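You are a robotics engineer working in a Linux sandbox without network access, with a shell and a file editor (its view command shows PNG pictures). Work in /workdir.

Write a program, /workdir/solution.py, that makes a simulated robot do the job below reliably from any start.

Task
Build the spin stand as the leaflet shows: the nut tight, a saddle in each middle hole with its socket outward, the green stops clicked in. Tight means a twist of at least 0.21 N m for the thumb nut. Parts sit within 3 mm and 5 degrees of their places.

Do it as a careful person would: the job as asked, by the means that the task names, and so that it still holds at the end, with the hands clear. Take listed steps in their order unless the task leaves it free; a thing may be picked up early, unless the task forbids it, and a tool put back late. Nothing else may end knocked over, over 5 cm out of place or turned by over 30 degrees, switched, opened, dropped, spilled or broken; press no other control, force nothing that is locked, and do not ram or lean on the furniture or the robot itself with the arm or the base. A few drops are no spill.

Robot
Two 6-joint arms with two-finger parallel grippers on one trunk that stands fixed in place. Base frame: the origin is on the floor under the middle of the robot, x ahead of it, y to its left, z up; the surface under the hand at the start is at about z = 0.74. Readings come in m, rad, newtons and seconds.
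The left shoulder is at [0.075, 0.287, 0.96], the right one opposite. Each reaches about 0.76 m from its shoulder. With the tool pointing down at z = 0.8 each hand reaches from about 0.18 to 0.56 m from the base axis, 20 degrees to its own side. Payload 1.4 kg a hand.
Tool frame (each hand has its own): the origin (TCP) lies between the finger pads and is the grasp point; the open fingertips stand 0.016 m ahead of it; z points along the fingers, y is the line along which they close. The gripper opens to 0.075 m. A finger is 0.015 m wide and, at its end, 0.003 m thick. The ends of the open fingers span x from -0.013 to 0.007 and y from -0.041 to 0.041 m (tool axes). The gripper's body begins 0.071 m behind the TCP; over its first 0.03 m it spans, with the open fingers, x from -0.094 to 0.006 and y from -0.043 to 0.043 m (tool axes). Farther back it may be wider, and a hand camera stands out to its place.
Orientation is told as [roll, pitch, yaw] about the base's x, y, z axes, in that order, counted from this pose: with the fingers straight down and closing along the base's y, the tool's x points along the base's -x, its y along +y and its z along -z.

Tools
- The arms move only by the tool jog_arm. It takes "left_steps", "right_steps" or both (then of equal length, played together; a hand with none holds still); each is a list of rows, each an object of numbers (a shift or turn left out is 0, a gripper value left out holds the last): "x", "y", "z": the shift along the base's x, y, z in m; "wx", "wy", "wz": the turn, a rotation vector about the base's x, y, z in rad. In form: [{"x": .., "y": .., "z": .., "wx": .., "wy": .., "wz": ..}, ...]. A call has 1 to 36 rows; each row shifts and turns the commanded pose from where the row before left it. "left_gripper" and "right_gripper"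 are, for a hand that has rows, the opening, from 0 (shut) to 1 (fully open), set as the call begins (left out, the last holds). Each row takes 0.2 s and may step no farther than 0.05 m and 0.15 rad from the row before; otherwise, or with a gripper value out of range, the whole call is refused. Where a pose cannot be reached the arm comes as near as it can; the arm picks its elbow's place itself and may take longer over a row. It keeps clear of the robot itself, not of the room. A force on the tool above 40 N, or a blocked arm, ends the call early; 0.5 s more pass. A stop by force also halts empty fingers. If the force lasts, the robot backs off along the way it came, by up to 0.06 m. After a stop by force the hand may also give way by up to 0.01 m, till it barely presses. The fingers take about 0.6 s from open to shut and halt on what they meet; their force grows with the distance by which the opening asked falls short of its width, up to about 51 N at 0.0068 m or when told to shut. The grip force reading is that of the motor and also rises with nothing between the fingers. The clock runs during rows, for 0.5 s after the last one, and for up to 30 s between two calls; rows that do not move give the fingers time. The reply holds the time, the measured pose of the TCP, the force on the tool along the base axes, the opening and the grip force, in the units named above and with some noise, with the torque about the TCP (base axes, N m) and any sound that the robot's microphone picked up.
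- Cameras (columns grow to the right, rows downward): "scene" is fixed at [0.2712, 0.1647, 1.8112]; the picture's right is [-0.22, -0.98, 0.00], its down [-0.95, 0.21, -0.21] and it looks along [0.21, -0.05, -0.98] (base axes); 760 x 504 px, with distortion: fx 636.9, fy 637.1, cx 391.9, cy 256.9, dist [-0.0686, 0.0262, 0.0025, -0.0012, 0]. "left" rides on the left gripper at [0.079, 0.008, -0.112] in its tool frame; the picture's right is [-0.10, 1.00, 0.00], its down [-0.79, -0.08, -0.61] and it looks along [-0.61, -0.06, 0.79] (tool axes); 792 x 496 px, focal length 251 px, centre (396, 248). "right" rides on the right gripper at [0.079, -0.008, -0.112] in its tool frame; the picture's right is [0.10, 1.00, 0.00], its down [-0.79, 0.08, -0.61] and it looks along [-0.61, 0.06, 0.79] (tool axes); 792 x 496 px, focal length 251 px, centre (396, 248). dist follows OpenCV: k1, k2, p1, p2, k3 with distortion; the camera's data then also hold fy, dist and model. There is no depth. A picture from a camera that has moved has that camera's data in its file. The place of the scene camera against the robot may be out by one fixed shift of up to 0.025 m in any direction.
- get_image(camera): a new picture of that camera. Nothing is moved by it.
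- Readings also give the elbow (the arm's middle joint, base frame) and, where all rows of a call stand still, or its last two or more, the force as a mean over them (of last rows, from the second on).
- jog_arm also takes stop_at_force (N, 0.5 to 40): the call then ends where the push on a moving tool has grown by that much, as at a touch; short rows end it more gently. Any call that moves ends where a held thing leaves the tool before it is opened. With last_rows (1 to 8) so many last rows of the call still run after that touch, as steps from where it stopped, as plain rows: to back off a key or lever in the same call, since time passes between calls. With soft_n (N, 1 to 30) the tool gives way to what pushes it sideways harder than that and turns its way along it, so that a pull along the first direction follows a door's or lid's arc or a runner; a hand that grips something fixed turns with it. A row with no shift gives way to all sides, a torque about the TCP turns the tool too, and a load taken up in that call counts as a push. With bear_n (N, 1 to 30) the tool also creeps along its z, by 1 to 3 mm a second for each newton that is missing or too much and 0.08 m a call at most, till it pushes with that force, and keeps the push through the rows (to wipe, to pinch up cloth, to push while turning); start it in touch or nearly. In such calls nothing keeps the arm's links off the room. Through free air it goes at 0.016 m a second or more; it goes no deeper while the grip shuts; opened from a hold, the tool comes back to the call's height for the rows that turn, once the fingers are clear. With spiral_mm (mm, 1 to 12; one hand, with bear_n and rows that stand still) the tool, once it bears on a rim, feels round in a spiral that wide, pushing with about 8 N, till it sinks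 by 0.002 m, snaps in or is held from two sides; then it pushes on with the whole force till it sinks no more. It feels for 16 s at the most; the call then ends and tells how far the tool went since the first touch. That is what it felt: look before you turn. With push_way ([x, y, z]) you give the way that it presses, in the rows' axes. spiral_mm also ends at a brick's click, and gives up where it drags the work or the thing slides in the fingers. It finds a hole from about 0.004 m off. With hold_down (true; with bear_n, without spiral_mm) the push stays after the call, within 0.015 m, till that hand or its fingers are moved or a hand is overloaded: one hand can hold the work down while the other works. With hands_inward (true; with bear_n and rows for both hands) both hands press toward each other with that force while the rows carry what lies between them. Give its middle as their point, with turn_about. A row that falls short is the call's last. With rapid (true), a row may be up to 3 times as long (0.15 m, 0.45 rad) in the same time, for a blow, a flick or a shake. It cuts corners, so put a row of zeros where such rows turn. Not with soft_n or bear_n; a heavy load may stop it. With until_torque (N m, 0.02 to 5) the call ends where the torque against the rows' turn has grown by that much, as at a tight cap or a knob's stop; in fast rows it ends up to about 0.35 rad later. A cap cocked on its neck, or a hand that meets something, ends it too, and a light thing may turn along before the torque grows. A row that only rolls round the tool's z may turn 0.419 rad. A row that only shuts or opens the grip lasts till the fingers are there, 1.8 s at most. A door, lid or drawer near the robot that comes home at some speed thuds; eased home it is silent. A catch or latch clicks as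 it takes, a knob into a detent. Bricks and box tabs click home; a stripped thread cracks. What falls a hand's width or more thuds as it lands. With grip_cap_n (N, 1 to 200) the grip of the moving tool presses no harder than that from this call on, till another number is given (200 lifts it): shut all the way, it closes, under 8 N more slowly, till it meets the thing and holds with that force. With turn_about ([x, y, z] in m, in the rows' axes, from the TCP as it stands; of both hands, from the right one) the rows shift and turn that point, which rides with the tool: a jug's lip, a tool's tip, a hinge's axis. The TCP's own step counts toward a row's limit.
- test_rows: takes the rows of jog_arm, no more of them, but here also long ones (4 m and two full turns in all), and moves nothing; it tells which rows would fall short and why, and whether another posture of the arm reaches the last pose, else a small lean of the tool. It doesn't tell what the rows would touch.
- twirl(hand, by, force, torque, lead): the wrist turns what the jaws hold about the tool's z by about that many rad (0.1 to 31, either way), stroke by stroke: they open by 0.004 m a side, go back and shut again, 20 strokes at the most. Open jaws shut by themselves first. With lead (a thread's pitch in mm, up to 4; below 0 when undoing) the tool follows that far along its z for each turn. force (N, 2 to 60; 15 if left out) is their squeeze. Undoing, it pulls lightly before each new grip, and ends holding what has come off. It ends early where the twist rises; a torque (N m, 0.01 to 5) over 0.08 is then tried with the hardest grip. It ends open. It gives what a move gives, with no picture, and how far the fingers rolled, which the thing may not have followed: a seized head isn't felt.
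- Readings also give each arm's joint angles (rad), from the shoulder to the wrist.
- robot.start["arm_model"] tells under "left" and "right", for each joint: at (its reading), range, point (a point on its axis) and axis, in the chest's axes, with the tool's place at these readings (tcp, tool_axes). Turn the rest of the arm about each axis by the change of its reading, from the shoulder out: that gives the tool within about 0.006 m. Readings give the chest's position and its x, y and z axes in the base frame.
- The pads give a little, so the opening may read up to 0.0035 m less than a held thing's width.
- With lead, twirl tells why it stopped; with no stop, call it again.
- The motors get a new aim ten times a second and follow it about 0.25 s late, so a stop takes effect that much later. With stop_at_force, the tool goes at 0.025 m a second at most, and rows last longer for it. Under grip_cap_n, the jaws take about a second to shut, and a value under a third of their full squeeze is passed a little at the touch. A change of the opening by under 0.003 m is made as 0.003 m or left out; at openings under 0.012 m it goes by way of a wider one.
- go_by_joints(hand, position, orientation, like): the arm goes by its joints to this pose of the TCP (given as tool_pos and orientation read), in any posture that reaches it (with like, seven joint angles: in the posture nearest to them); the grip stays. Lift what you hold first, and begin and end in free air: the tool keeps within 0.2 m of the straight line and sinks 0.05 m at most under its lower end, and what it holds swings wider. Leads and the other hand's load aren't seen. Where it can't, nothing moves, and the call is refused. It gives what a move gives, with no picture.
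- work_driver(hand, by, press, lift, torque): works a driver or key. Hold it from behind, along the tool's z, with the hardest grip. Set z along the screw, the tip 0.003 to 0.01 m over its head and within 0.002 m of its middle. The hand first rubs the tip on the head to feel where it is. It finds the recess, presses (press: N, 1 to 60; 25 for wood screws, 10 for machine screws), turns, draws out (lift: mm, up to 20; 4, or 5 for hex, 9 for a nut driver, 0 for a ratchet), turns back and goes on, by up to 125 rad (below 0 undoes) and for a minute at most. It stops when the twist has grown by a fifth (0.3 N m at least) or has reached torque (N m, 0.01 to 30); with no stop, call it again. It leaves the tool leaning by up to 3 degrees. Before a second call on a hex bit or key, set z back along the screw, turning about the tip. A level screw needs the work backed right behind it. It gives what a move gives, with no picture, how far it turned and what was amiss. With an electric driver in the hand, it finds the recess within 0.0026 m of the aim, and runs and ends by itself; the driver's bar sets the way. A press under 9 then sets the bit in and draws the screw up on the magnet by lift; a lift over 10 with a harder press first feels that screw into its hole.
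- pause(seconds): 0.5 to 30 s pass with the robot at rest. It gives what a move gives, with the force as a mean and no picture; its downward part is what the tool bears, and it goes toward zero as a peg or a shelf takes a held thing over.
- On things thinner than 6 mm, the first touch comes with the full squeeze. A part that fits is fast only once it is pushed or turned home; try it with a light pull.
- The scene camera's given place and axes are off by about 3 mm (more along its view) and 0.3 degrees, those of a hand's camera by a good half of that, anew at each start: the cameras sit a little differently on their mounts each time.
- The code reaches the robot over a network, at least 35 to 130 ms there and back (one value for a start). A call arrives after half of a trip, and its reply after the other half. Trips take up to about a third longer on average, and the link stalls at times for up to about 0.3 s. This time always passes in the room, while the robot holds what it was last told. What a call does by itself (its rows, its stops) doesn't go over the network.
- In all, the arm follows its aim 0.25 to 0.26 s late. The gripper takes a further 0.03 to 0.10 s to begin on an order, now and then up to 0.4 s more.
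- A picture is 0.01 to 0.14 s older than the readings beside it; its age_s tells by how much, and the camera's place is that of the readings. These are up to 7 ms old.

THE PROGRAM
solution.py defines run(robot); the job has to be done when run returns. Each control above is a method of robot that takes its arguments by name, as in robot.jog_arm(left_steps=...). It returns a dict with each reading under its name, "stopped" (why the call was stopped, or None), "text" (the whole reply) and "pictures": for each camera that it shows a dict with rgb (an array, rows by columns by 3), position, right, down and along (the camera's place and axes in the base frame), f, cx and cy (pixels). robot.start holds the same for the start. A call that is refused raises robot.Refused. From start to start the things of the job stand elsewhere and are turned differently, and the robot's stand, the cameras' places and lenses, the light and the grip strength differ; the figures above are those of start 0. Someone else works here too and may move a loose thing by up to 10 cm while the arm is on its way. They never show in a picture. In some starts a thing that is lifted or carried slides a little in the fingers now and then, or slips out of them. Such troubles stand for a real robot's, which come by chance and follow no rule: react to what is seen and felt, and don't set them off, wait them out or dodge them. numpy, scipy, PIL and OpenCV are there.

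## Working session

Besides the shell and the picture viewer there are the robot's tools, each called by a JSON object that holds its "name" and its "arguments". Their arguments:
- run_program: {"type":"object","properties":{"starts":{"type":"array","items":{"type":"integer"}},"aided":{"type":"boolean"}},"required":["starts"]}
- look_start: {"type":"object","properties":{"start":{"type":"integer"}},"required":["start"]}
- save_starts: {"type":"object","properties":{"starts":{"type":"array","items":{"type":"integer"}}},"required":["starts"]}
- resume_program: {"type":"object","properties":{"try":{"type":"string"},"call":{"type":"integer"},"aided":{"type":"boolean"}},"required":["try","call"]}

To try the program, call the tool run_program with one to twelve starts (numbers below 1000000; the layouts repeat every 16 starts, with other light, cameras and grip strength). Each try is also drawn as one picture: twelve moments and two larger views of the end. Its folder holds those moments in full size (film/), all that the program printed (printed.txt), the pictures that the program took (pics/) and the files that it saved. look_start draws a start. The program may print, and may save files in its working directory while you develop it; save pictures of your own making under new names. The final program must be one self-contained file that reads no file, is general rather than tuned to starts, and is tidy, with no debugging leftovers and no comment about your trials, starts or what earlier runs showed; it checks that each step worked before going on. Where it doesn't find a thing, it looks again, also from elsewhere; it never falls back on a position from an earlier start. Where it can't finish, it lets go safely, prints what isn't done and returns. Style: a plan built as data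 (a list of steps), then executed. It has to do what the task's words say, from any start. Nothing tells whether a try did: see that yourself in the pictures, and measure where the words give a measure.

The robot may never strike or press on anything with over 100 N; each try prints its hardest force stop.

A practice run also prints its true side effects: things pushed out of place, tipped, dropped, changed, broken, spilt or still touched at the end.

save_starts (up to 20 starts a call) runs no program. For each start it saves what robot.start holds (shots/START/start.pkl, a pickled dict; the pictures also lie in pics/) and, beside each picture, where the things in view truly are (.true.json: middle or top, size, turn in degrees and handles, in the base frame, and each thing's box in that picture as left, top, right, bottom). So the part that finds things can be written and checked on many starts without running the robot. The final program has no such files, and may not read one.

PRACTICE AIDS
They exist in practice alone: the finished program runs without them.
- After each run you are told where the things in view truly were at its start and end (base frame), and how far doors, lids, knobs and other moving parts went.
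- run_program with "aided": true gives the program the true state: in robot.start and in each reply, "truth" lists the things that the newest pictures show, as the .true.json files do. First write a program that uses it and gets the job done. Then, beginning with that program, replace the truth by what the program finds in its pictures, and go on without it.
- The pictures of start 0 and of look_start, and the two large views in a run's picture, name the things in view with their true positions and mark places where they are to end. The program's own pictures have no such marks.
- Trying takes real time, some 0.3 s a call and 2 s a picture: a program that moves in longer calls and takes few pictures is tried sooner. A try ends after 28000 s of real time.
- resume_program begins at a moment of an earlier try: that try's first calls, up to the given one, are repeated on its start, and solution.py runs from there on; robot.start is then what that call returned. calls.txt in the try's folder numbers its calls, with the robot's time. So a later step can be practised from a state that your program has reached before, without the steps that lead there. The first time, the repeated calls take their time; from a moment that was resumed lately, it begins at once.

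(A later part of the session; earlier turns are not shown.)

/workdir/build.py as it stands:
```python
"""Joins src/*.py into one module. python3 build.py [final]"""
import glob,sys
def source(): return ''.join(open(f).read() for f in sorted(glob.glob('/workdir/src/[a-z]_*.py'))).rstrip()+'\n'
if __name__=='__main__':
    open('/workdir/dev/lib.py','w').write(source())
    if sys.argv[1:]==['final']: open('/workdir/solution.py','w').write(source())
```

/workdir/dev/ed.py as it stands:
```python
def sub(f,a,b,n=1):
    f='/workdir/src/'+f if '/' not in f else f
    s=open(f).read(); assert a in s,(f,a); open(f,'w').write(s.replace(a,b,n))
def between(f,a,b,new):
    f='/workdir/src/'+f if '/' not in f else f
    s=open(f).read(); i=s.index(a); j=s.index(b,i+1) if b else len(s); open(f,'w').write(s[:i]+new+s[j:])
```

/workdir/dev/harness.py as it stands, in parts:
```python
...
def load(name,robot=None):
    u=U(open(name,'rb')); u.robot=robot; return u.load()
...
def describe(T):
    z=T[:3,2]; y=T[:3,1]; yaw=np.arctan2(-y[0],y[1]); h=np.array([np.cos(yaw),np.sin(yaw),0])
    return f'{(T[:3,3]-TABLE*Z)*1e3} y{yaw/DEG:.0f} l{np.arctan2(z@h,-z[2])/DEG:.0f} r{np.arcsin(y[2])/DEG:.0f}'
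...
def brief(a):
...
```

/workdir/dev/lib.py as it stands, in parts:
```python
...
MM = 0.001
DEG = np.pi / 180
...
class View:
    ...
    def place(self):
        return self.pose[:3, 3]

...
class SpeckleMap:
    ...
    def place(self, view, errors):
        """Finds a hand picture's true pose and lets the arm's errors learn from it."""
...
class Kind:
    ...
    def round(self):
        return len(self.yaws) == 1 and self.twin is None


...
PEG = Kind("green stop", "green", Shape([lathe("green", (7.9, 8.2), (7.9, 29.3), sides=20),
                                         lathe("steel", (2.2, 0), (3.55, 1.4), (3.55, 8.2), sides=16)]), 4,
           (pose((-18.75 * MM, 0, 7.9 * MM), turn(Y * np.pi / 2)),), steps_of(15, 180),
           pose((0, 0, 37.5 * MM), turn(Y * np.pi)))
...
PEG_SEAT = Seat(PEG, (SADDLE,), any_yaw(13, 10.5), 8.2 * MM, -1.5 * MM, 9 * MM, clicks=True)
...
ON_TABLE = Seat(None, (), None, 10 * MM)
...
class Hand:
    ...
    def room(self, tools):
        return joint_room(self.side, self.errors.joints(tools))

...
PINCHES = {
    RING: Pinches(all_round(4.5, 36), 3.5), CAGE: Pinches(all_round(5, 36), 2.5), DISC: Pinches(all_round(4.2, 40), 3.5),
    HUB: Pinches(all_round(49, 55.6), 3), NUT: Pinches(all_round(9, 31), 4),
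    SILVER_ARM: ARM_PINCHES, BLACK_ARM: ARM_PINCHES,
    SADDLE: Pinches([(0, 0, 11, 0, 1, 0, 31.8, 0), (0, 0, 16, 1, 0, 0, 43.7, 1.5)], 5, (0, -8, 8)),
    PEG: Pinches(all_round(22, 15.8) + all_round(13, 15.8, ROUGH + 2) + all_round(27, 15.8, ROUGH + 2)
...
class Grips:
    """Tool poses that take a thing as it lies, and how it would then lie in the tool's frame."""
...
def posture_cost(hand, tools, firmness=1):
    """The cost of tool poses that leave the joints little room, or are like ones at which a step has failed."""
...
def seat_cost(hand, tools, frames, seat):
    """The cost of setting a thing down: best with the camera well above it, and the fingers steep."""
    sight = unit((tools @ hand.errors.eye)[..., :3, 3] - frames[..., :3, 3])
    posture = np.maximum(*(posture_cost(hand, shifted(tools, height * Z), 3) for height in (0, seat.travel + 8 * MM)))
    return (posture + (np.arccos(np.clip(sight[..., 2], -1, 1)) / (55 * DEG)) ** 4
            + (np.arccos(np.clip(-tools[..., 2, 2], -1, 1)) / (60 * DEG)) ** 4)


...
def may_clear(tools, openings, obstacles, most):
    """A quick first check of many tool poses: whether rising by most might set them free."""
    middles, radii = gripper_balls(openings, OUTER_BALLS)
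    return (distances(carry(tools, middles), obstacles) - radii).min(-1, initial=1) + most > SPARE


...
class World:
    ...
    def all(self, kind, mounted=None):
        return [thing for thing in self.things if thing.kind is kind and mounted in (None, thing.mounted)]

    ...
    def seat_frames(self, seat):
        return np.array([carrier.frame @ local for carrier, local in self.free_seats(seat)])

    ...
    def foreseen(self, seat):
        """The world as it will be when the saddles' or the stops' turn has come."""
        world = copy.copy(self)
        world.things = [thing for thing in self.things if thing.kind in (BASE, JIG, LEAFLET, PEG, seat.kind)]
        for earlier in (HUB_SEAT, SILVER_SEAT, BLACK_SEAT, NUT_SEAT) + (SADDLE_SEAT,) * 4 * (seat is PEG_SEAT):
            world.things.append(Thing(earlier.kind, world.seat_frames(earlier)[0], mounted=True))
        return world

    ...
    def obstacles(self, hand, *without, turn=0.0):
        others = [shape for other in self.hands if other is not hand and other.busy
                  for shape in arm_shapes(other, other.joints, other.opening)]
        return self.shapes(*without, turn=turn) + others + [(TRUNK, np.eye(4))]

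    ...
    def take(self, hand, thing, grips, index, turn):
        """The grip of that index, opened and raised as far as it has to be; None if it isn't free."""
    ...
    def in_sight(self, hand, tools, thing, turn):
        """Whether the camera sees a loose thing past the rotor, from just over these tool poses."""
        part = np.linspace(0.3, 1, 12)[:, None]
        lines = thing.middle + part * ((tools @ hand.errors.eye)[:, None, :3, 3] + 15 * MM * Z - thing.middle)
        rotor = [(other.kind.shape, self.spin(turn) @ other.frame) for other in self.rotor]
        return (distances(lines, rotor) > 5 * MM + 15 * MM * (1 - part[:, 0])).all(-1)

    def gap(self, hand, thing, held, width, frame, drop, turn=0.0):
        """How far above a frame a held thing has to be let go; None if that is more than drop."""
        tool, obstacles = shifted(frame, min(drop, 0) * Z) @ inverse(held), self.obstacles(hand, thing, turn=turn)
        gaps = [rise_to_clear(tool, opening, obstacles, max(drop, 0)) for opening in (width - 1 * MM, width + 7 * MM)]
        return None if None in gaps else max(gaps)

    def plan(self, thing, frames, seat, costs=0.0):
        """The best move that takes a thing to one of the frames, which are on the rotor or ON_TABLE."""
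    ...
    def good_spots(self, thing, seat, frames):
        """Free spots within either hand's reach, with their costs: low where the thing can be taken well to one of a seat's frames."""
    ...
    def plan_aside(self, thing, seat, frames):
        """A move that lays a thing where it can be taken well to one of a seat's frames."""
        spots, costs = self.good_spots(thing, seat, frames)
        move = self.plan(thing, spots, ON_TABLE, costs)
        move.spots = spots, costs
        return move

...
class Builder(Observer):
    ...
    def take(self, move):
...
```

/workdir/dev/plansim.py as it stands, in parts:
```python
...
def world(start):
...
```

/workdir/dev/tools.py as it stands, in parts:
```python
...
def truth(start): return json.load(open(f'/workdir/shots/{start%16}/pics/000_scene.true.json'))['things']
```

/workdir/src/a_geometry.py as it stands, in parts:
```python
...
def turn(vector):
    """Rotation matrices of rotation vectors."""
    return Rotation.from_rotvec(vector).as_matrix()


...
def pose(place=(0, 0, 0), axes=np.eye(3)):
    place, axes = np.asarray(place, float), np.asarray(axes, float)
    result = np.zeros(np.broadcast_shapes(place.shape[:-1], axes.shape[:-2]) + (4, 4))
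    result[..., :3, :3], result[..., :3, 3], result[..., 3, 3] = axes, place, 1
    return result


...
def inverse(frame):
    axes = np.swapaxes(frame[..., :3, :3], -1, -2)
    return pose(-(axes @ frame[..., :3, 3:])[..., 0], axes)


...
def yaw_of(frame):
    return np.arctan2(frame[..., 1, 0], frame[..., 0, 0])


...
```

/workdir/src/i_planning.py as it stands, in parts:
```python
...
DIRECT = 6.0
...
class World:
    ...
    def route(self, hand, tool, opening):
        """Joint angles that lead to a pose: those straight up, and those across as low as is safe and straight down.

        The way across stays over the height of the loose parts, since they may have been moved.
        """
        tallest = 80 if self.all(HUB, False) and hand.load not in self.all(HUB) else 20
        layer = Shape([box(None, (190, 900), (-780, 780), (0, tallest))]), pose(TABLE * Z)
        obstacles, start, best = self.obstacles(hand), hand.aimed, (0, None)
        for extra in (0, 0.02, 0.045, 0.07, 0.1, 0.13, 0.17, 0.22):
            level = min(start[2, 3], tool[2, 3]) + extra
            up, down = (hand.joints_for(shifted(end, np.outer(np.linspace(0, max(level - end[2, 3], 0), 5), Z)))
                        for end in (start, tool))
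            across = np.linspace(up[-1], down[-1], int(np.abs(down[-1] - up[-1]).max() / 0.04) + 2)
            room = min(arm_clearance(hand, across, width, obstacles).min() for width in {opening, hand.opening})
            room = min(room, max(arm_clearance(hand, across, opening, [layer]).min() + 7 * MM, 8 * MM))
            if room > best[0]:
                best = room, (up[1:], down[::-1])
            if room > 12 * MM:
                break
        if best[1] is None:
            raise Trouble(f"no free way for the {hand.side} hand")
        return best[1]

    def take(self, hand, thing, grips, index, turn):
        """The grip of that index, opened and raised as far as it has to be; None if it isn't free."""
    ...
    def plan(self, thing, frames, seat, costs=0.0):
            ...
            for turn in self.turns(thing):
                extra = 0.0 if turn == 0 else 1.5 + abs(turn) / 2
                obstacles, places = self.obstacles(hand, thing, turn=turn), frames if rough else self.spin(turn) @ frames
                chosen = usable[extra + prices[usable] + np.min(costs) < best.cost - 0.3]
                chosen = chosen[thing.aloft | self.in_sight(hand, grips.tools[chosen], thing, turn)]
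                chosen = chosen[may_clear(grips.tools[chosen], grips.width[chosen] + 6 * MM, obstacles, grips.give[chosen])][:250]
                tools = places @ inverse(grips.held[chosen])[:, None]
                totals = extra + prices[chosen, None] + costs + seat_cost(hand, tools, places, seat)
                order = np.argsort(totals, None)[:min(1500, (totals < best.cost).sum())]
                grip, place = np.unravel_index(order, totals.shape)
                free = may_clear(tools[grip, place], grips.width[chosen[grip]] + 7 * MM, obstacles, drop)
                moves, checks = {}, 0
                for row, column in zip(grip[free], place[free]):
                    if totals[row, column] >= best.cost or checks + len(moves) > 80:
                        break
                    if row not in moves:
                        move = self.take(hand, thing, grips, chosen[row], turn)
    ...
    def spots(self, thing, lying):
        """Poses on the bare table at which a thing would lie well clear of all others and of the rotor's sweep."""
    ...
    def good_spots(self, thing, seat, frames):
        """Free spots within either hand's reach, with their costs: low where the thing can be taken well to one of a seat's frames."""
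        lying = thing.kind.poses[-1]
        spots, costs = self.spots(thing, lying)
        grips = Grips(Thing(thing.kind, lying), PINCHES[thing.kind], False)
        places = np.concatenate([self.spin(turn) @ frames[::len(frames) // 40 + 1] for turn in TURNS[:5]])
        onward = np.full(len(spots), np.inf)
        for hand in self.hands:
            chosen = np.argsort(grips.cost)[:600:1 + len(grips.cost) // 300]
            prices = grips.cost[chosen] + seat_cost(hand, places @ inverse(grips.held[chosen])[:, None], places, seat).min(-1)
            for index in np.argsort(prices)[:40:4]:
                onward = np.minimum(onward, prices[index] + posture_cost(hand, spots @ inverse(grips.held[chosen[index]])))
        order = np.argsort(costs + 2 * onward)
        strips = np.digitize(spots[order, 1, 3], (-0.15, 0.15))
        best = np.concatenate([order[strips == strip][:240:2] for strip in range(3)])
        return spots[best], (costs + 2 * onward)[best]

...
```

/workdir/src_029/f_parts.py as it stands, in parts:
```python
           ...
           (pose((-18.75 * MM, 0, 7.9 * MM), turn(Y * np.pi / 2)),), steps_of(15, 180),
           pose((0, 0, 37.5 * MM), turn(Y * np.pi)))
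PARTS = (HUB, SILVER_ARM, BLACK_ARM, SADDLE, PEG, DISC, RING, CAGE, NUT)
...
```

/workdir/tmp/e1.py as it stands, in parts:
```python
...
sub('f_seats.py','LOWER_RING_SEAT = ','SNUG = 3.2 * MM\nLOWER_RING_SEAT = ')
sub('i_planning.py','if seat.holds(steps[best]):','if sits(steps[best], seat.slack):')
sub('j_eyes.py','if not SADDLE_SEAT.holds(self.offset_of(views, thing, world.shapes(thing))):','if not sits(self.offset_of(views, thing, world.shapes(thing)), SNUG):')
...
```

```bash
cd /workdir/dev && cat plansim.py && cat > /workdir/tmp/d14.py <<'EOF'
import sys; sys.path.insert(0,'/workdir/dev')
from harness import *
import glob
run='029_start46'
print(sorted(glob.glob(f'/workdir/runs/{run}/state_*')))
B=load(f'/workdir/runs/{run}/state_t4.pkl')
W=B.world
for t in W.things: print(brief(t),t.mounted,t.detours, round(yaw_of(t.frame)/DEG))
for t in W.all(PEG,False):
    fr=W.seat_frames(PEG_SEAT)
    m=W.plan(t,fr,PEG_SEAT); print('direct',brief(m))
    sp,c=W.good_spots(t,PEG_SEAT,fr); print(len(sp),np.isfinite(c).sum(),[ (c[np.digitize(sp[:,1,3],(-.15,.15))==k].min(initial=99)) for k in range(3)])
    print('aside',brief(W.plan_aside(t,PEG_SEAT,fr)))
    g=Grips(t,PINCHES[PEG],True)
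    for h in B.hands:
        p=g.cost+posture_cost(h,g.tools); print(h.side,np.isfinite(p).sum(),np.sort(p)[:5],h.room(g.tools).max())
EOF
python3 /workdir/tmp/d14.py
```

```text
from tools import *
class FakeHand(Hand):
    def __init__(s,side,eye):
        s.side=side; s.outward=1 if side=='left' else -1; s.errors=ArmErrors(side,eye); s.load=s.held=s.width=None; s.busy=False; s.setbacks=[]; s.opening=0.075
        s.aim=s.joints=s.errors.joints(pose((0.2,0.5*s.outward,0.98),tool_axes(0.6*s.outward)))
KN={'yellow saddle':SADDLE,'green stop peg':PEG,**{k.name:k for k in PARTS}}
def world(start):
    st=pickle.load(open(f'/workdir/shots/{start%16}/start.pkl','rb'))
    H=[FakeHand(h,inverse(read_tool(st,h))@View(st['pictures'][h]).told) for h in ('left','right')]
    W=World(H); T=truth(start)
    disc=[t for t in T if t['name']=='clamp disc'][0]['centre']
    b=np.array([disc[0]-0.095, disc[1]+0.195,TABLE])
    W.things=[Thing(BASE,pose(b)),Thing(JIG,pose(b)),Thing(LEAFLET,pose(b+(0.25,0,0)))]
    W.table=box(None,(200,850),(-520,600),(0,2000))
    for t in T:
        k=KN[t['name']]; F=flat_pose((0,0,0),t['yaw']*DEG)
        if k is PEG: F=F@k.poses[0]
        if k in (SILVER_ARM,BLACK_ARM): F=F@pose(axes=turn(Y*0))
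        F[:3,3]+=np.array(t['centre'])-carry(F,k.shape.middle); W.things.append(Thing(k,F))
    return W
def describe(T):
    z=T[:3,2]; head=T[:3,0]; y=T[:3,1]; yaw=np.arctan2(-y[0],y[1]); h=np.array([np.cos(yaw),np.sin(yaw),0])
    return f'y{yaw/DEG:.0f} l{np.arctan2(z@h,-z[2])/DEG:.0f} r{np.arcsin(y[2])/DEG:.0f}'
SEATS=[LOWER_RING_SEAT,CAGE_SEAT,UPPER_RING_SEAT,HUB_SEAT,SILVER_SEAT,BLACK_SEAT,DISC_SEAT,NUT_SEAT]+[SADDLE_SEAT]*4+[PEG_SEAT]*4
if __name__=='__main__':
  for start in map(int,sys.argv[1:]):
    W=world(start); out=[]; T0=time.process_time()
    for seat in (SADDLE_SEAT,PEG_SEAT):
        while (m:=W.early_move(seat)):
            h,t=m.hand,m.thing; spots,costs=m.spots; h.load,h.held,h.width=t,m.held,m.width
            i,gap=W.choose_frame(h,spots,ON_TABLE,costs); h.load=None; old=t.middle; t.frame=spots[i]; t.detours+=3
            out.append(f'E:{t.kind.name[:3]}{m.cost:.1f}')
    for seat in SEATS:
        for attempt in range(8):
            try: m=W.next_move(seat)
            except Trouble: m=None; break
            h,t=m.hand,m.thing
            if h is None:
                try: t.frame=plan_drag(W,t)[2][-1]; out.append('DRAG')
                except Exception: m=None; break
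            elif m.turn:
                out.append(f'T{m.turn/DEG:.0f}'+('' if next(W.rotor_grips(W.hands,m.turn),None) else '!!')); W.turn_rotor(m.turn)
            elif m.spots:
                spots,costs=m.spots; h.load,h.held,h.width=t,m.held,m.width
                i,gap=W.choose_frame(h,spots,ON_TABLE,costs); h.load=None; old=t.middle; t.frame=spots[i]; t.detours+=3
                out.append(f'A:{t.kind.name[:3]}{m.cost:.1f}')
            else: break
        frames=np.array([c.frame@p for c,p in W.free_seats(seat)])
        if m is None or m.turn or m.spots:
            t=W.all(seat.kind,False)[0]; out.append(f'{seat.kind.name}: NONE {t.place.round(3)}'); t.frame=frames[0]; t.mounted=True; continue
        h.load,h.held,h.width=t,m.held,m.width
        i,gap=W.choose_frame(h,frames,seat); h.load=None; t.frame=frames[i]; t.mounted=True
        T=frames[i]@inverse(m.held)
        out.append(f'{seat.kind.name[:3]}{m.cost:.1f}'+(f'[{describe(m.tool)}>{describe(T)} rm{h.room(m.tool):.2f},{h.room(T):.2f}]' if m.cost>5 or seat is PEG_SEAT else '')+(f'g{gap*1e3:.0f}' if gap else ''))
        if seat is NUT_SEAT:
            a,b,c=W.plan_screwing(); out.append(f'screw{len(c)*4}')
    print(start,W.axis[:2].round(2),f'{time.process_time()-T0:.0f}s',' '.join(out),flush=True)
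['/workdir/runs/029_start46/state_m10.pkl', '/workdir/runs/029_start46/state_m11.pkl', '/workdir/runs/029_start46/state_m13.pkl', '/workdir/runs/029_start46/state_m14.pkl', '/workdir/runs/029_start46/state_m15.pkl', '/workdir/runs/029_start46/state_m2.pkl', '/workdir/runs/029_start46/state_m3.pkl', '/workdir/runs/029_start46/state_m4.pkl', '/workdir/runs/029_start46/state_m5.pkl', '/workdir/runs/029_start46/state_m6.pkl', '/workdir/runs/029_start46/state_m7.pkl', '/workdir/runs/029_start46/state_m8.pkl', '/workdir/runs/029_start46/state_m9.pkl', '/workdir/runs/029_start46/state_make_room0.pkl', '/workdir/runs/029_start46/state_survey0.pkl', '/workdir/runs/029_start46/state_survey1.pkl', '/workdir/runs/029_start46/state_survey2.pkl', '/workdir/runs/029_start46/state_survey3.pkl', '/workdir/runs/029_start46/state_t1.pkl', '/workdir/runs/029_start46/state_t2.pkl', '/workdir/runs/029_start46/state_t3.pkl', '/workdir/runs/029_start46/state_t4.pkl', '/workdir/runs/029_start46/state_tighten1.pkl']
base@[461  61   0] False 0.0 0
jig@[461  58   1] False 0.0 0
red hub@[461  61  44] True 0 -175
silver arm@[461  61  94] True 0 -175
black arm@[461  61  94] True 3 95
saddle@[561  70  94] True 0 5
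saddle@[471 -39  94] True 0 -85
saddle@[452 160  94] True 3 95
clamp disc@[461  61 104] True 0 -165
bearing ring@[461  61  40] True 0 -75
bearing ring@[461  61  30] True 0 175
ball cage@[461  61  34] True 0 -155
thumb nut@[461  61 108] True 0 -175
saddle@[362  51  94] True 0 -175
leaflet@[728  62   2] False 0 2
green stop@[349  50 104] True 3 95
green stop@[451 173 105] True 3 -105
green stop@[472 -52 104] True 3 15
green stop@[ 660 -216    8] False 0 139
direct [none]
336 326 [np.float64(2.2490398924642556), np.float64(2.2813219209004143), np.float64(2.2490398924642556)]
aside [none]
left 0 [inf inf inf inf inf] -0.407219637589084
right 1077 [1.2 1.3 1.3 1.3 1.4] 0.5314425087323693
```

```bash
cd /workdir/dev && cat >> /workdir/tmp/d14.py <<'EOF'
h=B.hands[1]; print(t.middle, t.frame)
g=Grips(t,PINCHES[PEG],True); prices=g.cost+posture_cost(h,g.tools); us=np.argsort(prices)[:np.isfinite(prices).sum()]
still=W.obstacles(h,t,*W.rotor); us2=us[may_clear(g.tools[us],g.width[us]+6*MM,still,g.give[us])]; print(len(us),len(us2))
s=W.in_sight(h,g.tools[us2],t,0); print('sight',s.sum())
n=0
for rank,i in enumerate(us2[s]):
    m=W.take(h,t,g,i,0)
    if m:
        n+=1
        if n<12:
            tools=sp@inverse(m.held); tot=c+seat_cost(h,tools,sp,ON_TABLE); o=np.argsort(tot)[:5]
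            print(rank,f'{prices[i]:.1f}',brief(m),tot[o],[W.gap(h,t,m.held,m.width,sp[k],5*MM) for k in o])
print(n)
EOF
python3 /workdir/tmp/d14.py | tail -22 | cut -c1-220
```

```text
336 326 [np.float64(2.2490398924642556), np.float64(2.2813219209004143), np.float64(2.2490398924642556)]
aside [none]
left 0 [inf inf inf inf inf] -0.407219637589084
right 1077 [1.2 1.3 1.3 1.3 1.4] 0.5314425087323693
[ 0.7 -0.2  0.7] [[-0.0 -0.8  0.6  0.7]
 [ 0.0 -0.6 -0.8 -0.2]
 [ 1.0 -0.0  0.0  0.7]
 [ 0.0  0.0  0.0  1.0]]
1077 452
sight 452
0 1.2 [right green stop@[ 660 -216    8] [ 669.5 -230.3   17.0] y-53 l40 r10 open24 turn0 c0.0] [inf inf inf inf inf] [None, None, None, None, None]
1 1.3 [right green stop@[ 660 -216    8] [ 669.3 -232.8   18.8] y-53 l30 r20 open30 turn0 c0.0] [inf inf inf inf inf] [None, None, None, None, None]
2 1.3 [right green stop@[ 660 -216    8] [ 669.6 -233.3   19.0] y-53 l25 r20 open30 turn0 c0.0] [inf inf inf inf inf] [None, None, None, None, None]
3 1.4 [right green stop@[ 660 -216    8] [ 669.8 -230.8   17.3] y-53 l36 r10 open30 turn0 c0.0] [inf inf inf inf inf] [None, None, None, None, None]
4 1.4 [right green stop@[ 660 -216    8] [ 669.0 -232.2   18.5] y-53 l34 r20 open30 turn0 c0.0] [inf inf inf inf inf] [None, None, None, None, None]
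5 1.5 [right green stop@[ 660 -216    8] [ 670.0 -233.8   19.2] y-53 l21 r20 open30 turn0 c0.0] [inf inf inf inf inf] [None, None, None, None, None]
6 1.5 [right green stop@[ 660 -216    8] [ 668.7 -231.7   18.3] y-53 l38 r20 open30 turn0 c0.0] [inf inf inf inf inf] [None, None, None, None, None]
7 1.5 [right green stop@[ 660 -216    8] [ 669.3 -231.7   17.3] y-41 l36 r10 open30 turn0 c0.0] [inf inf inf inf inf] [None, None, None, None, None]
8 1.6 [right green stop@[ 660 -216    8] [ 668.9 -231.3   17.0] y-41 l40 r10 open30 turn0 c0.0] [inf inf inf inf inf] [None, None, None, None, None]
9 1.6 [right green stop@[ 660 -216    8] [ 670.1 -231.3   17.6] y-53 l32 r10 open30 turn0 c0.0] [inf inf inf inf inf] [None, None, None, None, None]
10 1.6 [right green stop@[ 660 -216    8] [ 668.5 -231.2   18.4] y-53 l42 r20 open30 turn0 c0.0] [inf inf inf inf inf] [None, None, None, None, None]
215
```

```bash
cd /workdir && grep -n "def yaw_of" -A4 src/a_geometry.py && python3 - <<'EOF'
import sys; sys.path.insert(0,'/workdir/dev')
from ed import *
sub('i_planning.py','''        strips = np.digitize(spots[order, 1, 3], (-0.15, 0.15))
        best = np.concatenate([order[strips == strip][:240:2] for strip in range(3)])
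''','''        groups = np.digitize(spots[order, 1, 3], (-0.15, 0.15)) + 3 * np.rint(yaw_of(spots[order]) / DEG)
        best = np.concatenate([order[groups == group][:16:2] for group in np.unique(groups)])
''')
sub('i_planning.py','onward = np.full(len(spots), np.inf)','onward = np.full(len(spots), 2.0 * DIRECT)')
sub('i_planning.py',"Free spots within either hand's reach, with their costs:","Free spots on all sides and in all turns, with their costs:")
EOF
python3 build.py; python3 tmp/d14.py | grep -E "^(direct|aside)"; cd dev; (timeout 560 python3 plansim.py 0 1 2 3 4 5 6 7 > ../tmp/f1.txt 2>&1 &) ; timeout 560 python3 plansim.py 8 9 10 11 12 13 14 15 > ../tmp/f2.txt 2>&1; sleep 20; cat ../tmp/f1.txt ../tmp/f2.txt | sed 's/\[y[^]]*\]//g' | cut -c1-300
```

```text
96:def yaw_of(frame):
97-    return np.arctan2(frame[..., 1, 0], frame[..., 0, 0])
98-
99-
100-def spread(shift, spin, lever=(0, 0, 0), axes=np.eye(3)):
direct [none]
aside [none]
0 [0.46 0.06] 34s bea1.3g4 bal1.3g4 bea1.3g2 red0.1 A:sil2.0 sil0.1g7 A:bla4.3 bla0.4g8 cla1.6g5 thu1.0 screw136 sad0.1 T-30 sad0.1 T-60 sad0.1 T120 sad0.2 gre1.2 T30 gre1.6 A:gre2.8 gre1.2 A:gre2.3 T60 gre1.2
1 [0.46 0.16] 20s E:gre2.3 bea0.2g3 bal1.2g4 bea0.8g2 red0.1 A:sil1.7 sil0.1g7 A:bla3.8 bla0.1g8 cla4.1g5 thu3.9 screw108 sad0.1 sad0.4 T-60 sad0.1 T-60 sad2.2 gre1.2 gre1.2 T30 gre1.7 A:gre4.7 gre1.2
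2 [0.46 0.16] 26s E:gre3.1 E:gre3.3 bea0.2g3 bal1.3g4 bea0.8g2 red0.1 A:sil1.3 sil0.1g7 A:bla3.6 bla0.1g7 cla4.1g5 thu0.1 screw116 sad0.1 sad0.8 sad0.9 sad1.9g1 gre1.2 gre1.2 gre1.3 T-30 gre1.4
3 [0.46 0.06] 68s bea1.3g4 bal1.3g4 bea1.3g2 red0.3 A:sil2.0 sil0.5g8 bla2.3g8 cla1.6g4 T-30 thu1.5 screw156 sad0.1 sad0.7 sad0.9 T180 sad1.7g1 gre1.2 T30 gre1.4 T-60 gre1.5 A:gre2.7 gre2.8
4 [0.46 0.11] 37s E:gre2.3 bea0.5g4 bal2.0g5 bea1.5g2 red0.1 A:sil1.5 sil0.2g8 A:bla3.4 bla0.6g8 cla2.7g5 thu0.1 screw160 sad0.1 sad0.3 sad2.2 T60 sad0.5 gre1.2 gre1.2 T30 gre1.2 A:gre2.5 T30 gre1.2
5 [0.51 0.11] 50s bea1.5g4 bal3.4g5 bea2.9g2 red0.4 A:sil3.5 sil0.8g8 DRAG A:bla3.9 bla0.8g8 cla4.1g5 thu0.4 screw96 sad0.5 sad2.6g2 T120 sad1.8g2 T-30 A:sad3.4 T90 sad0.1 gre1.2 T-30 gre2.5 A:gre2.3 gre1.2 A:gre3.1 T90 gre1.2
6 [0.46 0.11] 20s E:gre11.2 bea0.5g4 bal2.0g5 bea1.5g2 red0.1 A:sil1.3 sil0.1g7 A:bla3.7 bla0.2g8 cla2.7g5 thu0.1 screw160 sad0.1 sad0.7 T60 sad0.1 T60 sad2.0g2 gre1.2 gre1.2 gre2.0 A:gre2.4 gre1.6
8 [0.46 0.01] 21s bea0.5g4 bal0.7g4 bea0.5g2 red0.4 A:sil2.4 sil0.6g8 A:bla3.6 bla1.6g8 cla0.6g5 thu0.6 screw156 sad0.5 sad1.6g1 T-60 sad0.4 T-90 sad2.3g2 gre1.3 gre1.3 A:gre7.5 T-60 gre1.3 A:gre2.3 T30 gre1.2
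9 [0.51 0.11] 28s E:gre2.5 bea1.5g4 bal3.6g5 bea2.9g2 red0.4 A:sil4.1 sil0.7g8 A:bla5.6 bla1.2g8 cla4.0g5 thu0.4 screw116 sad0.1 sad0.2 sad3.4g2 T-120 sad3.1g2 gre1.4 gre2.8 T-120 gre1.2 A:gre4.0 T-90 gre1.2
10 [0.46 0.06] 64s E:gre2.3 bea1.3g4 bal1.3g4 bea1.3g2 red0.1 A:sil2.0 sil0.5g8 A:bla2.5 bla0.6g8 cla2.0g5 thu0.3 screw160 sad0.1 sad1.8g1 sad1.9 T-60 sad0.4 gre1.2 A:gre2.3 T-30 gre1.2 A:gre2.3 gre1.2 A:gre2.4 gre2.1
11 [ 0.46 -0.04] 39s E:gre2.3 bea0.2g3 bal0.3g4 bea0.2g1 red0.7 A:sil2.5 sil0.1g7 A:bla2.7 bla0.7g8 cla0.2g4 thu1.2 screw132 sad1.6g1 T-30 sad0.3 T-90 sad0.3 T-90 sad0.9 gre1.2 gre1.2 T-30 A:gre4.3 gre2.6 A:gre2.3 gre2.8
12 [0.51 0.01] 23s bea1.5g4 bal1.7g5 bea1.6g2 red0.8 A:sil5.7 sil1.4g8 A:bla6.6 bla1.6g8 cla2.1g5 thu1.7 screw96 sad0.2 T-30 sad0.8 T-90 sad1.1 T-120 sad1.6g1 gre1.2 gre1.2 gre2.6 A:gre2.3 T-60 gre1.2
13 [0.46 0.16] 28s E:gre3.7 bea0.2g3 bal1.3g4 bea0.8g2 red0.1 DRAG A:sil8.9 sil0.5g8 A:bla3.5 bla0.5g8 cla2.9g5 thu0.1 screw160 sad0.1 sad0.1 sad0.6 T90 sad3.0g1 gre1.2 gre1.2 gre1.8 T30 A:gre10.7 gre1.2
14 [0.46 0.06] 36s E:sad1.8 bea1.3g4 bal1.3g4 bea1.3g2 red0.2 sil0.5g8 A:bla3.9 T-30 bla1.6g8 cla1.7g5 thu0.2 screw160 sad0.1 sad0.1 sad0.8 T120 sad0.1 gre1.2 gre1.2 T60 gre2.3 green stop: NONE [ 0.674 -0.237  0.748]
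15 [0.46 0.06] 25s bea1.3g4 bal1.3g4 bea1.3g2 red0.1 A:sil1.9 sil0.4g8 A:bla5.7 bla1.4g8 cla2.0g5 thu0.4 screw112 sad0.1 sad0.7 T60 sad0.2 T-150 sad1.7 gre1.2 gre3.2 A:gre2.3 T-30 gre1.2 A:gre7.4 gre3.0
```

```bash
cd /workdir && python3 - <<'EOF'
import sys; sys.path.insert(0,'/workdir/dev')
from ed import *
sub('a_geometry.py','np.arctan2(frame[..., 1, 0], frame[..., 0, 0])','np.arctan2(-frame[..., 0, 1], frame[..., 1, 1])')
EOF
python3 build.py; python3 tmp/d14.py | grep -E "^(direct|aside)"; cd dev; (timeout 560 python3 plansim.py 6 7 13 15 > ../tmp/f1.txt 2>&1 &) ; timeout 560 python3 plansim.py 14 1 8 0 11 > ../tmp/f2.txt 2>&1; sleep 20; cat ../tmp/f1.txt ../tmp/f2.txt | sed 's/\[y[^]]*\]//g' | cut -c1-300
```

```text
direct [none]
aside [none]
6 [0.46 0.11] 20s E:gre11.2 bea0.5g4 bal2.0g5 bea1.5g2 red0.1 A:sil1.3 sil0.1g7 A:bla3.7 bla0.2g8 cla2.7g5 thu0.1 screw160 sad0.1 sad0.7 T60 sad0.1 T60 sad2.0g2 gre1.2 gre1.2 gre2.0 A:gre2.4 gre1.6
7 [0.46 0.06] 47s E:gre3.4 bea1.3g4 bal1.3g4 bea1.4g2 red0.1 DRAG A:sil1.1 sil0.1g7 A:bla3.3 bla0.5g8 cla1.7g5 T30 thu0.2 screw160 sad0.1 sad0.1 sad1.9 T90 sad0.2 gre1.2 gre1.2 gre2.2 A:gre2.7 T60 gre1.2
13 [0.46 0.16] 25s E:gre3.7 bea0.2g3 bal1.3g4 bea0.8g2 red0.1 DRAG A:sil8.9 sil0.5g8 A:bla3.5 bla0.5g8 cla2.9g5 thu0.1 screw160 sad0.1 sad0.1 sad0.6 T90 sad3.0g1 gre1.2 gre1.2 gre1.8 T30 A:gre10.7 gre1.2
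15 [0.46 0.06] 25s bea1.3g4 bal1.3g4 bea1.3g2 red0.1 A:sil1.9 sil0.4g8 A:bla5.7 bla1.4g8 cla2.0g5 thu0.4 screw112 sad0.1 sad0.7 T60 sad0.2 T-150 sad1.7 gre1.2 gre3.2 A:gre2.3 T-30 gre1.2 A:gre7.4 gre3.0
14 [0.46 0.06] 36s E:sad1.8 bea1.3g4 bal1.3g4 bea1.3g2 red0.2 sil0.5g8 A:bla3.9 T-30 bla1.6g8 cla1.7g5 thu0.2 screw160 sad0.1 sad0.1 sad0.8 T120 sad0.1 gre1.2 gre1.2 T60 gre2.3 green stop: NONE [ 0.674 -0.237  0.748]
1 [0.46 0.16] 20s E:gre2.3 bea0.2g3 bal1.2g4 bea0.8g2 red0.1 A:sil1.7 sil0.1g7 A:bla3.8 bla0.1g8 cla4.1g5 thu3.9 screw108 sad0.1 sad0.4 T-60 sad0.1 T-60 sad2.2 gre1.2 gre1.2 T30 gre1.7 A:gre4.7 gre1.2
8 [0.46 0.01] 20s bea0.5g4 bal0.7g4 bea0.5g2 red0.4 A:sil2.4 sil0.6g8 A:bla3.6 bla1.6g8 cla0.6g5 thu0.6 screw156 sad0.5 sad1.6g1 T-60 sad0.4 T-90 sad2.3g2 gre1.3 gre1.3 A:gre7.5 T-60 gre1.3 A:gre2.3 T30 gre1.2
0 [0.46 0.06] 32s bea1.3g4 bal1.3g4 bea1.3g2 red0.1 A:sil2.0 sil0.1g7 A:bla4.3 bla0.4g8 cla1.6g5 thu1.0 screw136 sad0.1 T-30 sad0.1 T-60 sad0.1 T120 sad0.2 gre1.2 T30 gre1.6 A:gre2.8 gre1.2 A:gre2.3 T60 gre1.2
11 [ 0.46 -0.04] 34s E:gre2.3 bea0.2g3 bal0.3g4 bea0.2g1 red0.7 A:sil2.5 sil0.1g7 A:bla2.7 bla0.7g8 cla0.2g4 thu1.2 screw132 sad1.6g1 T-30 sad0.3 T-90 sad0.3 T-90 sad0.9 gre1.2 gre1.2 T-30 A:gre4.3 gre2.6 A:gre2.3 gre2.8
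```

```bash
cd /workdir && cat > tmp/d14.py <<'EOF'
import sys; sys.path.insert(0,'/workdir/dev')
from harness import *
run='029_start46'
B=load(f'/workdir/runs/{run}/state_t4.pkl')
W=B.world; t=W.all(PEG,False)[0]; fr=W.seat_frames(PEG_SEAT)
sp,c=W.good_spots(t,PEG_SEAT,fr); al,ca=W.spots(t,PEG.poses[0]); print(len(sp),len(al))
h=B.hands[1]
g=Grips(t,PINCHES[PEG],True); prices=g.cost+posture_cost(h,g.tools); us=np.argsort(prices)[:np.isfinite(prices).sum()]
still=W.obstacles(h,t,*W.rotor); us2=us[may_clear(g.tools[us],g.width[us]+6*MM,still,g.give[us])]
n=0
for rank,i in enumerate(us2):
    m=W.take(h,t,g,i,0)
    if m and (rank<6 or rank%25==0):
        a=c+seat_cost(h,sp@inverse(m.held),sp,ON_TABLE); b=seat_cost(h,al@inverse(m.held),al,ON_TABLE); k=a.argmin()
        print(rank,f'{prices[i]:.1f}',describe(m.tool),f'{a.min():.1f} {c[k]:.1f} {np.isfinite(a).sum()} | {b.min():.1f} {np.isfinite(b).sum()}',al[b.argmin(),:2,3]*1e3, W.gap(h,t,m.held,m.width,sp[k],5*MM))
print(np.unique((al[:,:2,3]*1e3).round(),axis=0).astype(int).tolist())
EOF
python3 tmp/d14.py | cut -c1-900
```

```text
389 3461
0 1.2 [ 669.5 -230.3   17.0] y-53 l40 r10 inf 2.4 0 | inf 0 [ 281.3 -450.0] None
1 1.3 [ 669.3 -232.8   18.8] y-53 l30 r20 inf 2.4 0 | inf 0 [ 281.3 -450.0] None
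2 1.3 [ 669.6 -233.3   19.0] y-53 l25 r20 inf 2.4 0 | inf 0 [ 281.3 -450.0] None
3 1.4 [ 669.8 -230.8   17.3] y-53 l36 r10 inf 2.4 0 | inf 0 [ 281.3 -450.0] None
4 1.4 [ 669.0 -232.2   18.5] y-53 l34 r20 inf 2.4 0 | inf 0 [ 281.3 -450.0] None
5 1.5 [ 670.0 -233.8   19.2] y-53 l21 r20 inf 2.4 0 | inf 0 [ 281.3 -450.0] None
25 2.1 [ 668.4 -232.8   18.3] y-41 l38 r20 inf 2.4 0 | inf 0 [ 281.3 -450.0] None
50 3.5 [ 668.5 -232.4   17.0] y-29 l40 r10 inf 2.4 0 | inf 0 [ 281.3 -450.0] None
100 6.3 [ 664.6 -230.2   15.8] y25 l40 r-0 inf 2.4 0 | inf 0 [ 281.3 -450.0] None
150 8.2 [ 664.2 -229.1   15.8] y13 l40 r-0 inf 2.4 0 | inf 0 [ 281.3 -450.0] None
175 8.6 [ 663.2 -229.4   15.0] y13 l48 r-0 inf 2.4 0 | inf 0 [ 281.3 -450.0] None
200 9.0 [ 672.7 -238.2   19.0] y-41 l25 r20 inf 2.4 0 | inf 0 [ 281.3 -450.0] None
275 10.6 [ 664.5 -226.2   17.7] y-29 l28 r10 inf 2.4 0 | inf 0 [ 281.3 -450.0] None
325 11.4 [ 663.0 -228.2   18.0] y2 l48 r-0 inf 2.4 0 | inf 0 [ 281.3 -450.0] None
375 13.5 [ 662.4 -226.1   16.4] y-18 l44 r10 inf 2.4 0 | inf 0 [ 281.3 -450.0] None
425 14.5 [ 673.2 -239.8   19.0] y-18 l25 r20 inf 2.4 0 | inf 0 [ 281.3 -450.0] None
[[281, -450], [281, -420], [281, -390], [281, -360], [281, -330], [281, -300], [281, -270], [281, -240], [281, -210], [281, -180], [281, -150], [281, -120], [281, -90], [281, -60], [282, -456], [282, -444], [282, -426], [282, -414], [282, -396], [282, -384], [282, -366], [282, -354], [282, -336], [282, -324], [282, -306], [282, -294], [282, -276], [282, -264], [282, -246], [282, -234], [282, -216], [282, -204], [282, -186], [282, -174], [282, -156], [282, -144], [282, -126], [282, -114], [282, -96], [282, -84], [282, -66], [282, -54], [282, -24], [282, 174], [286, -462], [286, -438], [286, -432], [286, -408], [286, -402], [286, -378], [286, -372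], [286, -348], [286, -342], [286, -318], [286, -312], [286, -288], [286, -282], [286, -258], [286, -252], [286, -228], [286, -222], [286, -198], [286, -192], [286, -168], [286, -162], [286, -138], [286, -132], [286, -108], [286, -102], [286, -78]
```

```bash
cd /workdir && python3 - <<'EOF'
import sys; sys.path.insert(0,'/workdir/dev')
from ed import *
sub('f_parts.py','pose((0, 0, 37.5 * MM), turn(Y * np.pi)))','pose((0, 0, 37.5 * MM), turn(X * np.pi)))')
EOF
python3 build.py; sed -i 's/^W=B.world; t=W.all(PEG,False)\[0\];/W=B.world; t=W.all(PEG,False)[0]; t.frame=t.frame@pose(axes=turn(Z*np.pi));/; $d' tmp/d14.py; echo "print(brief(W.plan_aside(t,PEG_SEAT,fr)))" >> tmp/d14.py; python3 tmp/d14.py | cut -c1-200; python3 -c "
import sys; sys.path.insert(0,'dev')
from tools import *
print([ (t['centre'],t['yaw']) for t in truth(14) if 'peg' in t['name']])"
```

```text
389 3461
0 1.2 [ 669.5 -230.3   17.0] y-53 l40 r10 5.2 2.2 110 | 2.9 914 [ 309.4 -136.2] 0.0005
1 1.3 [ 669.3 -232.8   18.8] y-53 l30 r20 3.7 2.2 134 | 1.4 976 [ 492.4 -486.4] 0.001
2 1.3 [ 669.6 -233.3   19.0] y-53 l25 r20 3.3 2.2 140 | 1.1 1001 [ 285.6 -462.1] 0.001
3 1.4 [ 669.8 -230.8   17.3] y-53 l36 r10 4.5 2.2 119 | 2.2 959 [ 356.7 -258.5] 0.0005
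4 1.4 [ 669.0 -232.2   18.5] y-53 l34 r20 4.1 2.2 120 | 1.9 941 [ 303.3 -228.5] 0.001
5 1.5 [ 670.0 -233.8   19.2] y-53 l21 r20 3.0 2.2 146 | 0.8 1022 [ 513.3 -461.5] 0.001
25 2.1 [ 668.4 -232.8   18.3] y-41 l38 r20 4.7 2.2 108 | 2.4 899 [ 506.7 -461.5] 0.001
50 3.5 [ 668.5 -232.4   17.0] y-29 l40 r10 5.2 2.2 110 | 2.9 914 [ 440.6 -283.8] 0.0005
100 6.3 [ 664.6 -230.2   15.8] y25 l40 r-0 5.7 2.4 122 | 3.3 919 [ 377.6 -263.6] 0.0
150 8.2 [ 664.2 -229.1   15.8] y13 l40 r-0 5.7 2.4 122 | 3.3 919 [ 377.6 -263.6] 0.0
175 8.6 [ 663.2 -229.4   15.0] y13 l48 r-0 7.5 2.4 103 | 5.1 810 [ 347.6 -486.4] 0.003
200 9.0 [ 672.7 -238.2   19.0] y-41 l25 r20 3.2 2.2 140 | 1.0 1009 [ 500.6 -463.8] 0.001
275 10.6 [ 664.5 -226.2   17.7] y-29 l28 r10 3.6 2.2 135 | 1.4 1024 [ 326.7 -348.5] 0.0005
325 11.4 [ 663.0 -228.2   18.0] y2 l48 r-0 7.2 2.4 103 | 4.9 811 [ 407.6 -323.6] 0.0
375 13.5 [ 670.9 -237.2   16.4] y-18 l44 r10 5.9 2.2 96 | 3.7 884 [ 285.6 -462.1] 0.0005
425 14.5 [ 673.2 -239.8   19.0] y-18 l25 r20 3.2 2.2 140 | 1.0 1009 [ 500.6 -463.8] 0.001
[right green stop@[ 660 -216    8] [ 670.0 -233.8   19.2] y-53 l21 r20 open30 turn0 c4.5]
[([0.468, -0.303, 0.748], -136.0), ([0.532, -0.241, 0.748], -93.0), ([0.665, -0.225, 0.748], 127.0), ([0.352, -0.278, 0.748], -144.0)]
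```

```bash
cd /workdir && cat > tmp/d14b.py <<'EOF'
import sys; sys.path.insert(0,'/workdir/dev')
from plansim import *
W=world(14).foreseen(PEG_SEAT); t=max(W.all(PEG,False),key=lambda t:t.place[0]); fr=W.seat_frames(PEG_SEAT); print(t.middle,t.place,W.axis)
sp,c=W.good_spots(t,PEG_SEAT,fr)
h=W.hands[1]
g=Grips(t,PINCHES[PEG],True); prices=g.cost+posture_cost(h,g.tools); us=np.argsort(prices)[:np.isfinite(prices).sum()]
still=W.obstacles(h,t,*W.rotor); us2=us[may_clear(g.tools[us],g.width[us]+6*MM,still,g.give[us])]
print(len(us),len(us2)); n=0
for rank,i in enumerate(us2):
    m=W.take(h,t,g,i,0)
    if m:
        n+=1
        if n<8:
            a=c+seat_cost(h,sp@inverse(m.held),sp,ON_TABLE); k=a.argmin()
            print(rank,f'{prices[i]:.1f}',describe(m.tool),f'{a.min():.1f} {c[k]:.1f} {np.isfinite(a).sum()}', W.gap(h,t,m.held,m.width,sp[k],5*MM))
print(n)
EOF
python3 tmp/d14b.py
```

```text
[ 0.665 -0.225  0.748] [ 0.6738 -0.2367  0.748 ] [0.458 0.06  0.74 ]
1052 449
69 3.9 y-29 l28 r10 4.3 2.3 163 0.0
83 4.4 y-29 l44 r-10 6.5 2.3 141 0.0
100 5.8 y37 l40 r0 5.4 2.3 102 0.0
101 5.8 y37 l44 r0 6.1 2.3 93 0.0
102 6.0 y37 l48 r0 7.3 2.3 87 0.0
103 6.1 y37 l36 r0 4.7 2.3 114 0.0
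104 6.1 y-18 l40 r0 5.9 2.3 150 0.0
96
```

```bash
cd /workdir && python3 - <<'EOF'
import sys; sys.path.insert(0,'/workdir/dev')
from ed import *
between('i_planning.py','                order = np.argsort(totals, None)','        return best\n\n    def spots','''                effort = 300 if rough and not turn else 80
                for row in np.argsort(totals.min(-1)):
                    columns = np.argsort(totals[row])[:min(30, (totals[row] < best.cost).sum())]
                    if effort <= 0 or not len(columns):
                        break
                    columns = columns[may_clear(tools[row, columns], grips.width[chosen[row]] + 7 * MM, obstacles, drop)]
                    move = self.take(hand, thing, grips, chosen[row], turn) if len(columns) else None
                    effort -= bool(len(columns))
                    risk = self.risk(move) if move else np.inf
                    for column in columns[totals[row, columns] + risk < best.cost][:6]:
                        effort -= 1
                        if self.gap(hand, thing, move.held, move.width, places[column], drop, turn) is not None:
                            best = replace(move, cost=totals[row, column] + risk)
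                            break
''')
EOF
python3 build.py; cd dev;  (timeout 570 python3 plansim.py 0 1 2 3 4 5 6 7 > ../tmp/f1.txt 2>&1 &) ; timeout 560 python3 plansim.py 14 8 9 10 11 12 13 15 > ../tmp/f2.txt 2>&1; sleep 40; cat ../tmp/f1.txt ../tmp/f2.txt | sed 's/\[y[^]]*\]//g' | cut -c1-300
```

```text
0 [0.46 0.06] 32s bea1.3g4 bal1.3g4 bea1.3g2 red0.1 A:sil2.0 sil0.1g7 A:bla4.3 bla0.4g8 cla1.6g5 thu1.0 screw136 sad0.1 T-30 sad0.1 T-60 sad0.1 T120 sad0.2 gre1.2 T30 gre1.6 A:gre2.8 gre1.2 A:gre2.3 T60 gre1.2
1 [0.46 0.16] 16s E:gre2.3 bea0.2g3 bal1.2g4 bea0.8g2 red0.1 A:sil1.7 sil0.1g7 A:bla3.8 bla0.1g8 cla2.7g5 thu3.9 screw156 sad0.1 sad0.4 sad1.4 T120 sad0.7 gre1.2 gre1.7 T-30 gre1.7 A:gre4.7 gre2.3
2 [0.46 0.16] 21s E:gre3.1 E:gre3.3 bea0.2g3 bal1.3g4 bea0.8g2 red0.1 A:sil1.3 sil0.1g7 A:bla3.6 bla0.1g7 cla4.1g5 thu0.1 screw116 sad0.1 sad0.8 sad0.9 sad1.9g1 gre1.2 gre1.2 gre1.3 T-30 gre1.4
3 [0.46 0.06] 69s bea1.3g4 bal1.3g4 bea1.3g2 red0.3 A:sil2.0 sil0.5g8 bla2.3g8 cla1.6g4 T-30 thu1.5 screw156 sad0.1 sad0.7 sad0.9 T180 sad1.7g1 gre1.2 T30 gre1.4 T-60 gre1.5 A:gre2.7 gre2.8
4 [0.46 0.11] 36s E:gre2.3 bea0.5g4 bal2.0g5 bea1.5g2 red0.1 A:sil1.5 sil0.2g8 A:bla3.4 bla0.6g8 cla2.7g5 thu0.1 screw160 sad0.1 sad0.3 sad2.2 T60 sad0.5 gre1.2 gre1.2 T30 gre1.2 A:gre2.5 T30 gre1.2
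5 [0.51 0.11] 43s bea1.5g4 bal3.4g5 bea2.9g2 red0.4 A:sil3.5 sil0.8g8 DRAG A:bla3.9 bla0.8g8 cla4.1g5 thu0.4 screw96 sad0.5 sad2.6g2 T120 sad1.8g2 T-30 A:sad3.4 T90 sad0.1 gre1.2 T-30 gre2.5 A:gre2.3 gre1.2 A:gre3.1 T90 gre1.2
6 [0.46 0.11] 19s E:gre11.2 bea0.5g4 bal2.0g5 bea1.5g2 red0.1 A:sil1.3 sil0.1g7 A:bla3.7 bla0.2g8 cla2.7g5 thu0.1 screw160 sad0.1 sad0.7 T60 sad0.1 T60 sad2.0g2 gre1.2 gre1.2 gre2.0 A:gre2.4 gre1.6
14 [0.46 0.06] 31s E:sad1.8 bea1.3g4 bal1.3g4 bea1.3g2 red0.2 sil0.5g8 A:bla3.9 T-30 bla1.6g8 cla1.7g5 thu0.2 screw160 sad0.1 sad0.1 sad0.8 T120 sad0.1 gre1.2 gre1.2 T60 gre2.3 A:gre8.6 gre1.4
8 [0.46 0.01] 17s bea0.5g4 bal0.7g4 bea0.5g2 red0.4 A:sil2.4 sil0.6g8 A:bla3.6 bla1.6g8 cla0.6g5 thu0.6 screw156 sad0.5 sad1.6g1 T-60 sad0.4 T-90 sad2.3g2 gre1.3 gre1.3 A:gre7.5 T-60 gre1.3 A:gre2.3 T30 gre1.2
9 [0.51 0.11] 26s E:gre2.5 bea1.5g4 bal3.6g5 bea2.9g2 red0.4 A:sil4.1 sil0.7g8 A:bla5.6 bla1.2g8 cla4.0g5 thu0.4 screw116 sad0.1 sad0.2 sad3.4g2 T-120 sad3.1g2 gre1.4 gre2.8 T-120 gre1.2 A:gre4.0 T-90 gre1.2
10 [0.46 0.06] 57s E:gre2.3 bea1.3g4 bal1.3g4 bea1.3g2 red0.1 A:sil2.0 sil0.5g8 A:bla2.5 bla0.6g8 cla2.0g5 thu0.3 screw160 sad0.1 sad1.8g1 sad1.9 T-60 sad0.4 gre1.2 A:gre2.3 T-30 gre1.2 A:gre2.3 gre1.2 A:gre2.4 gre2.1
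11 [ 0.46 -0.04] 37s E:gre2.3 bea0.2g3 bal0.3g4 bea0.2g1 red0.7 A:sil2.5 sil0.1g7 A:bla2.7 bla0.7g8 cla0.2g4 thu1.2 screw132 sad1.6g1 T-30 sad0.3 T-90 sad0.3 T-90 sad0.9 gre1.2 gre1.2 T-30 A:gre4.3 gre2.6 A:gre2.3 gre2.8
12 [0.51 0.01] 18s bea1.5g4 bal1.7g5 bea1.6g2 red0.8 A:sil5.7 sil1.4g8 A:bla6.6 bla1.6g8 cla2.1g5 thu1.7 screw96 sad0.2 T-30 sad0.8 T-90 sad1.1 T-120 sad1.6g1 gre1.2 gre1.2 gre2.6 A:gre2.3 T-60 gre1.2
13 [0.46 0.16] 21s E:gre3.7 bea0.2g3 bal1.3g4 bea0.8g2 red0.1 DRAG A:sil8.9 sil0.5g8 A:bla3.5 bla0.5g8 cla3.1g5 thu0.1 screw160 sad0.1 sad0.1 sad0.6 T90 sad2.9g1 gre1.2 gre1.2 T30 gre1.3 A:gre10.7 gre1.2
15 [0.46 0.06] 23s bea1.3g4 bal1.3g4 bea1.3g2 red0.1 A:sil1.3 sil0.5g8 A:bla4.8 T-30 bla1.6g8 cla1.6g5 thu0.2 screw160 sad0.1 sad1.1g5 sad1.8g2 T120 sad1.8g2 gre1.5 gre2.9 A:gre2.3 T-30 gre1.2 A:gre7.4 gre3.8
```

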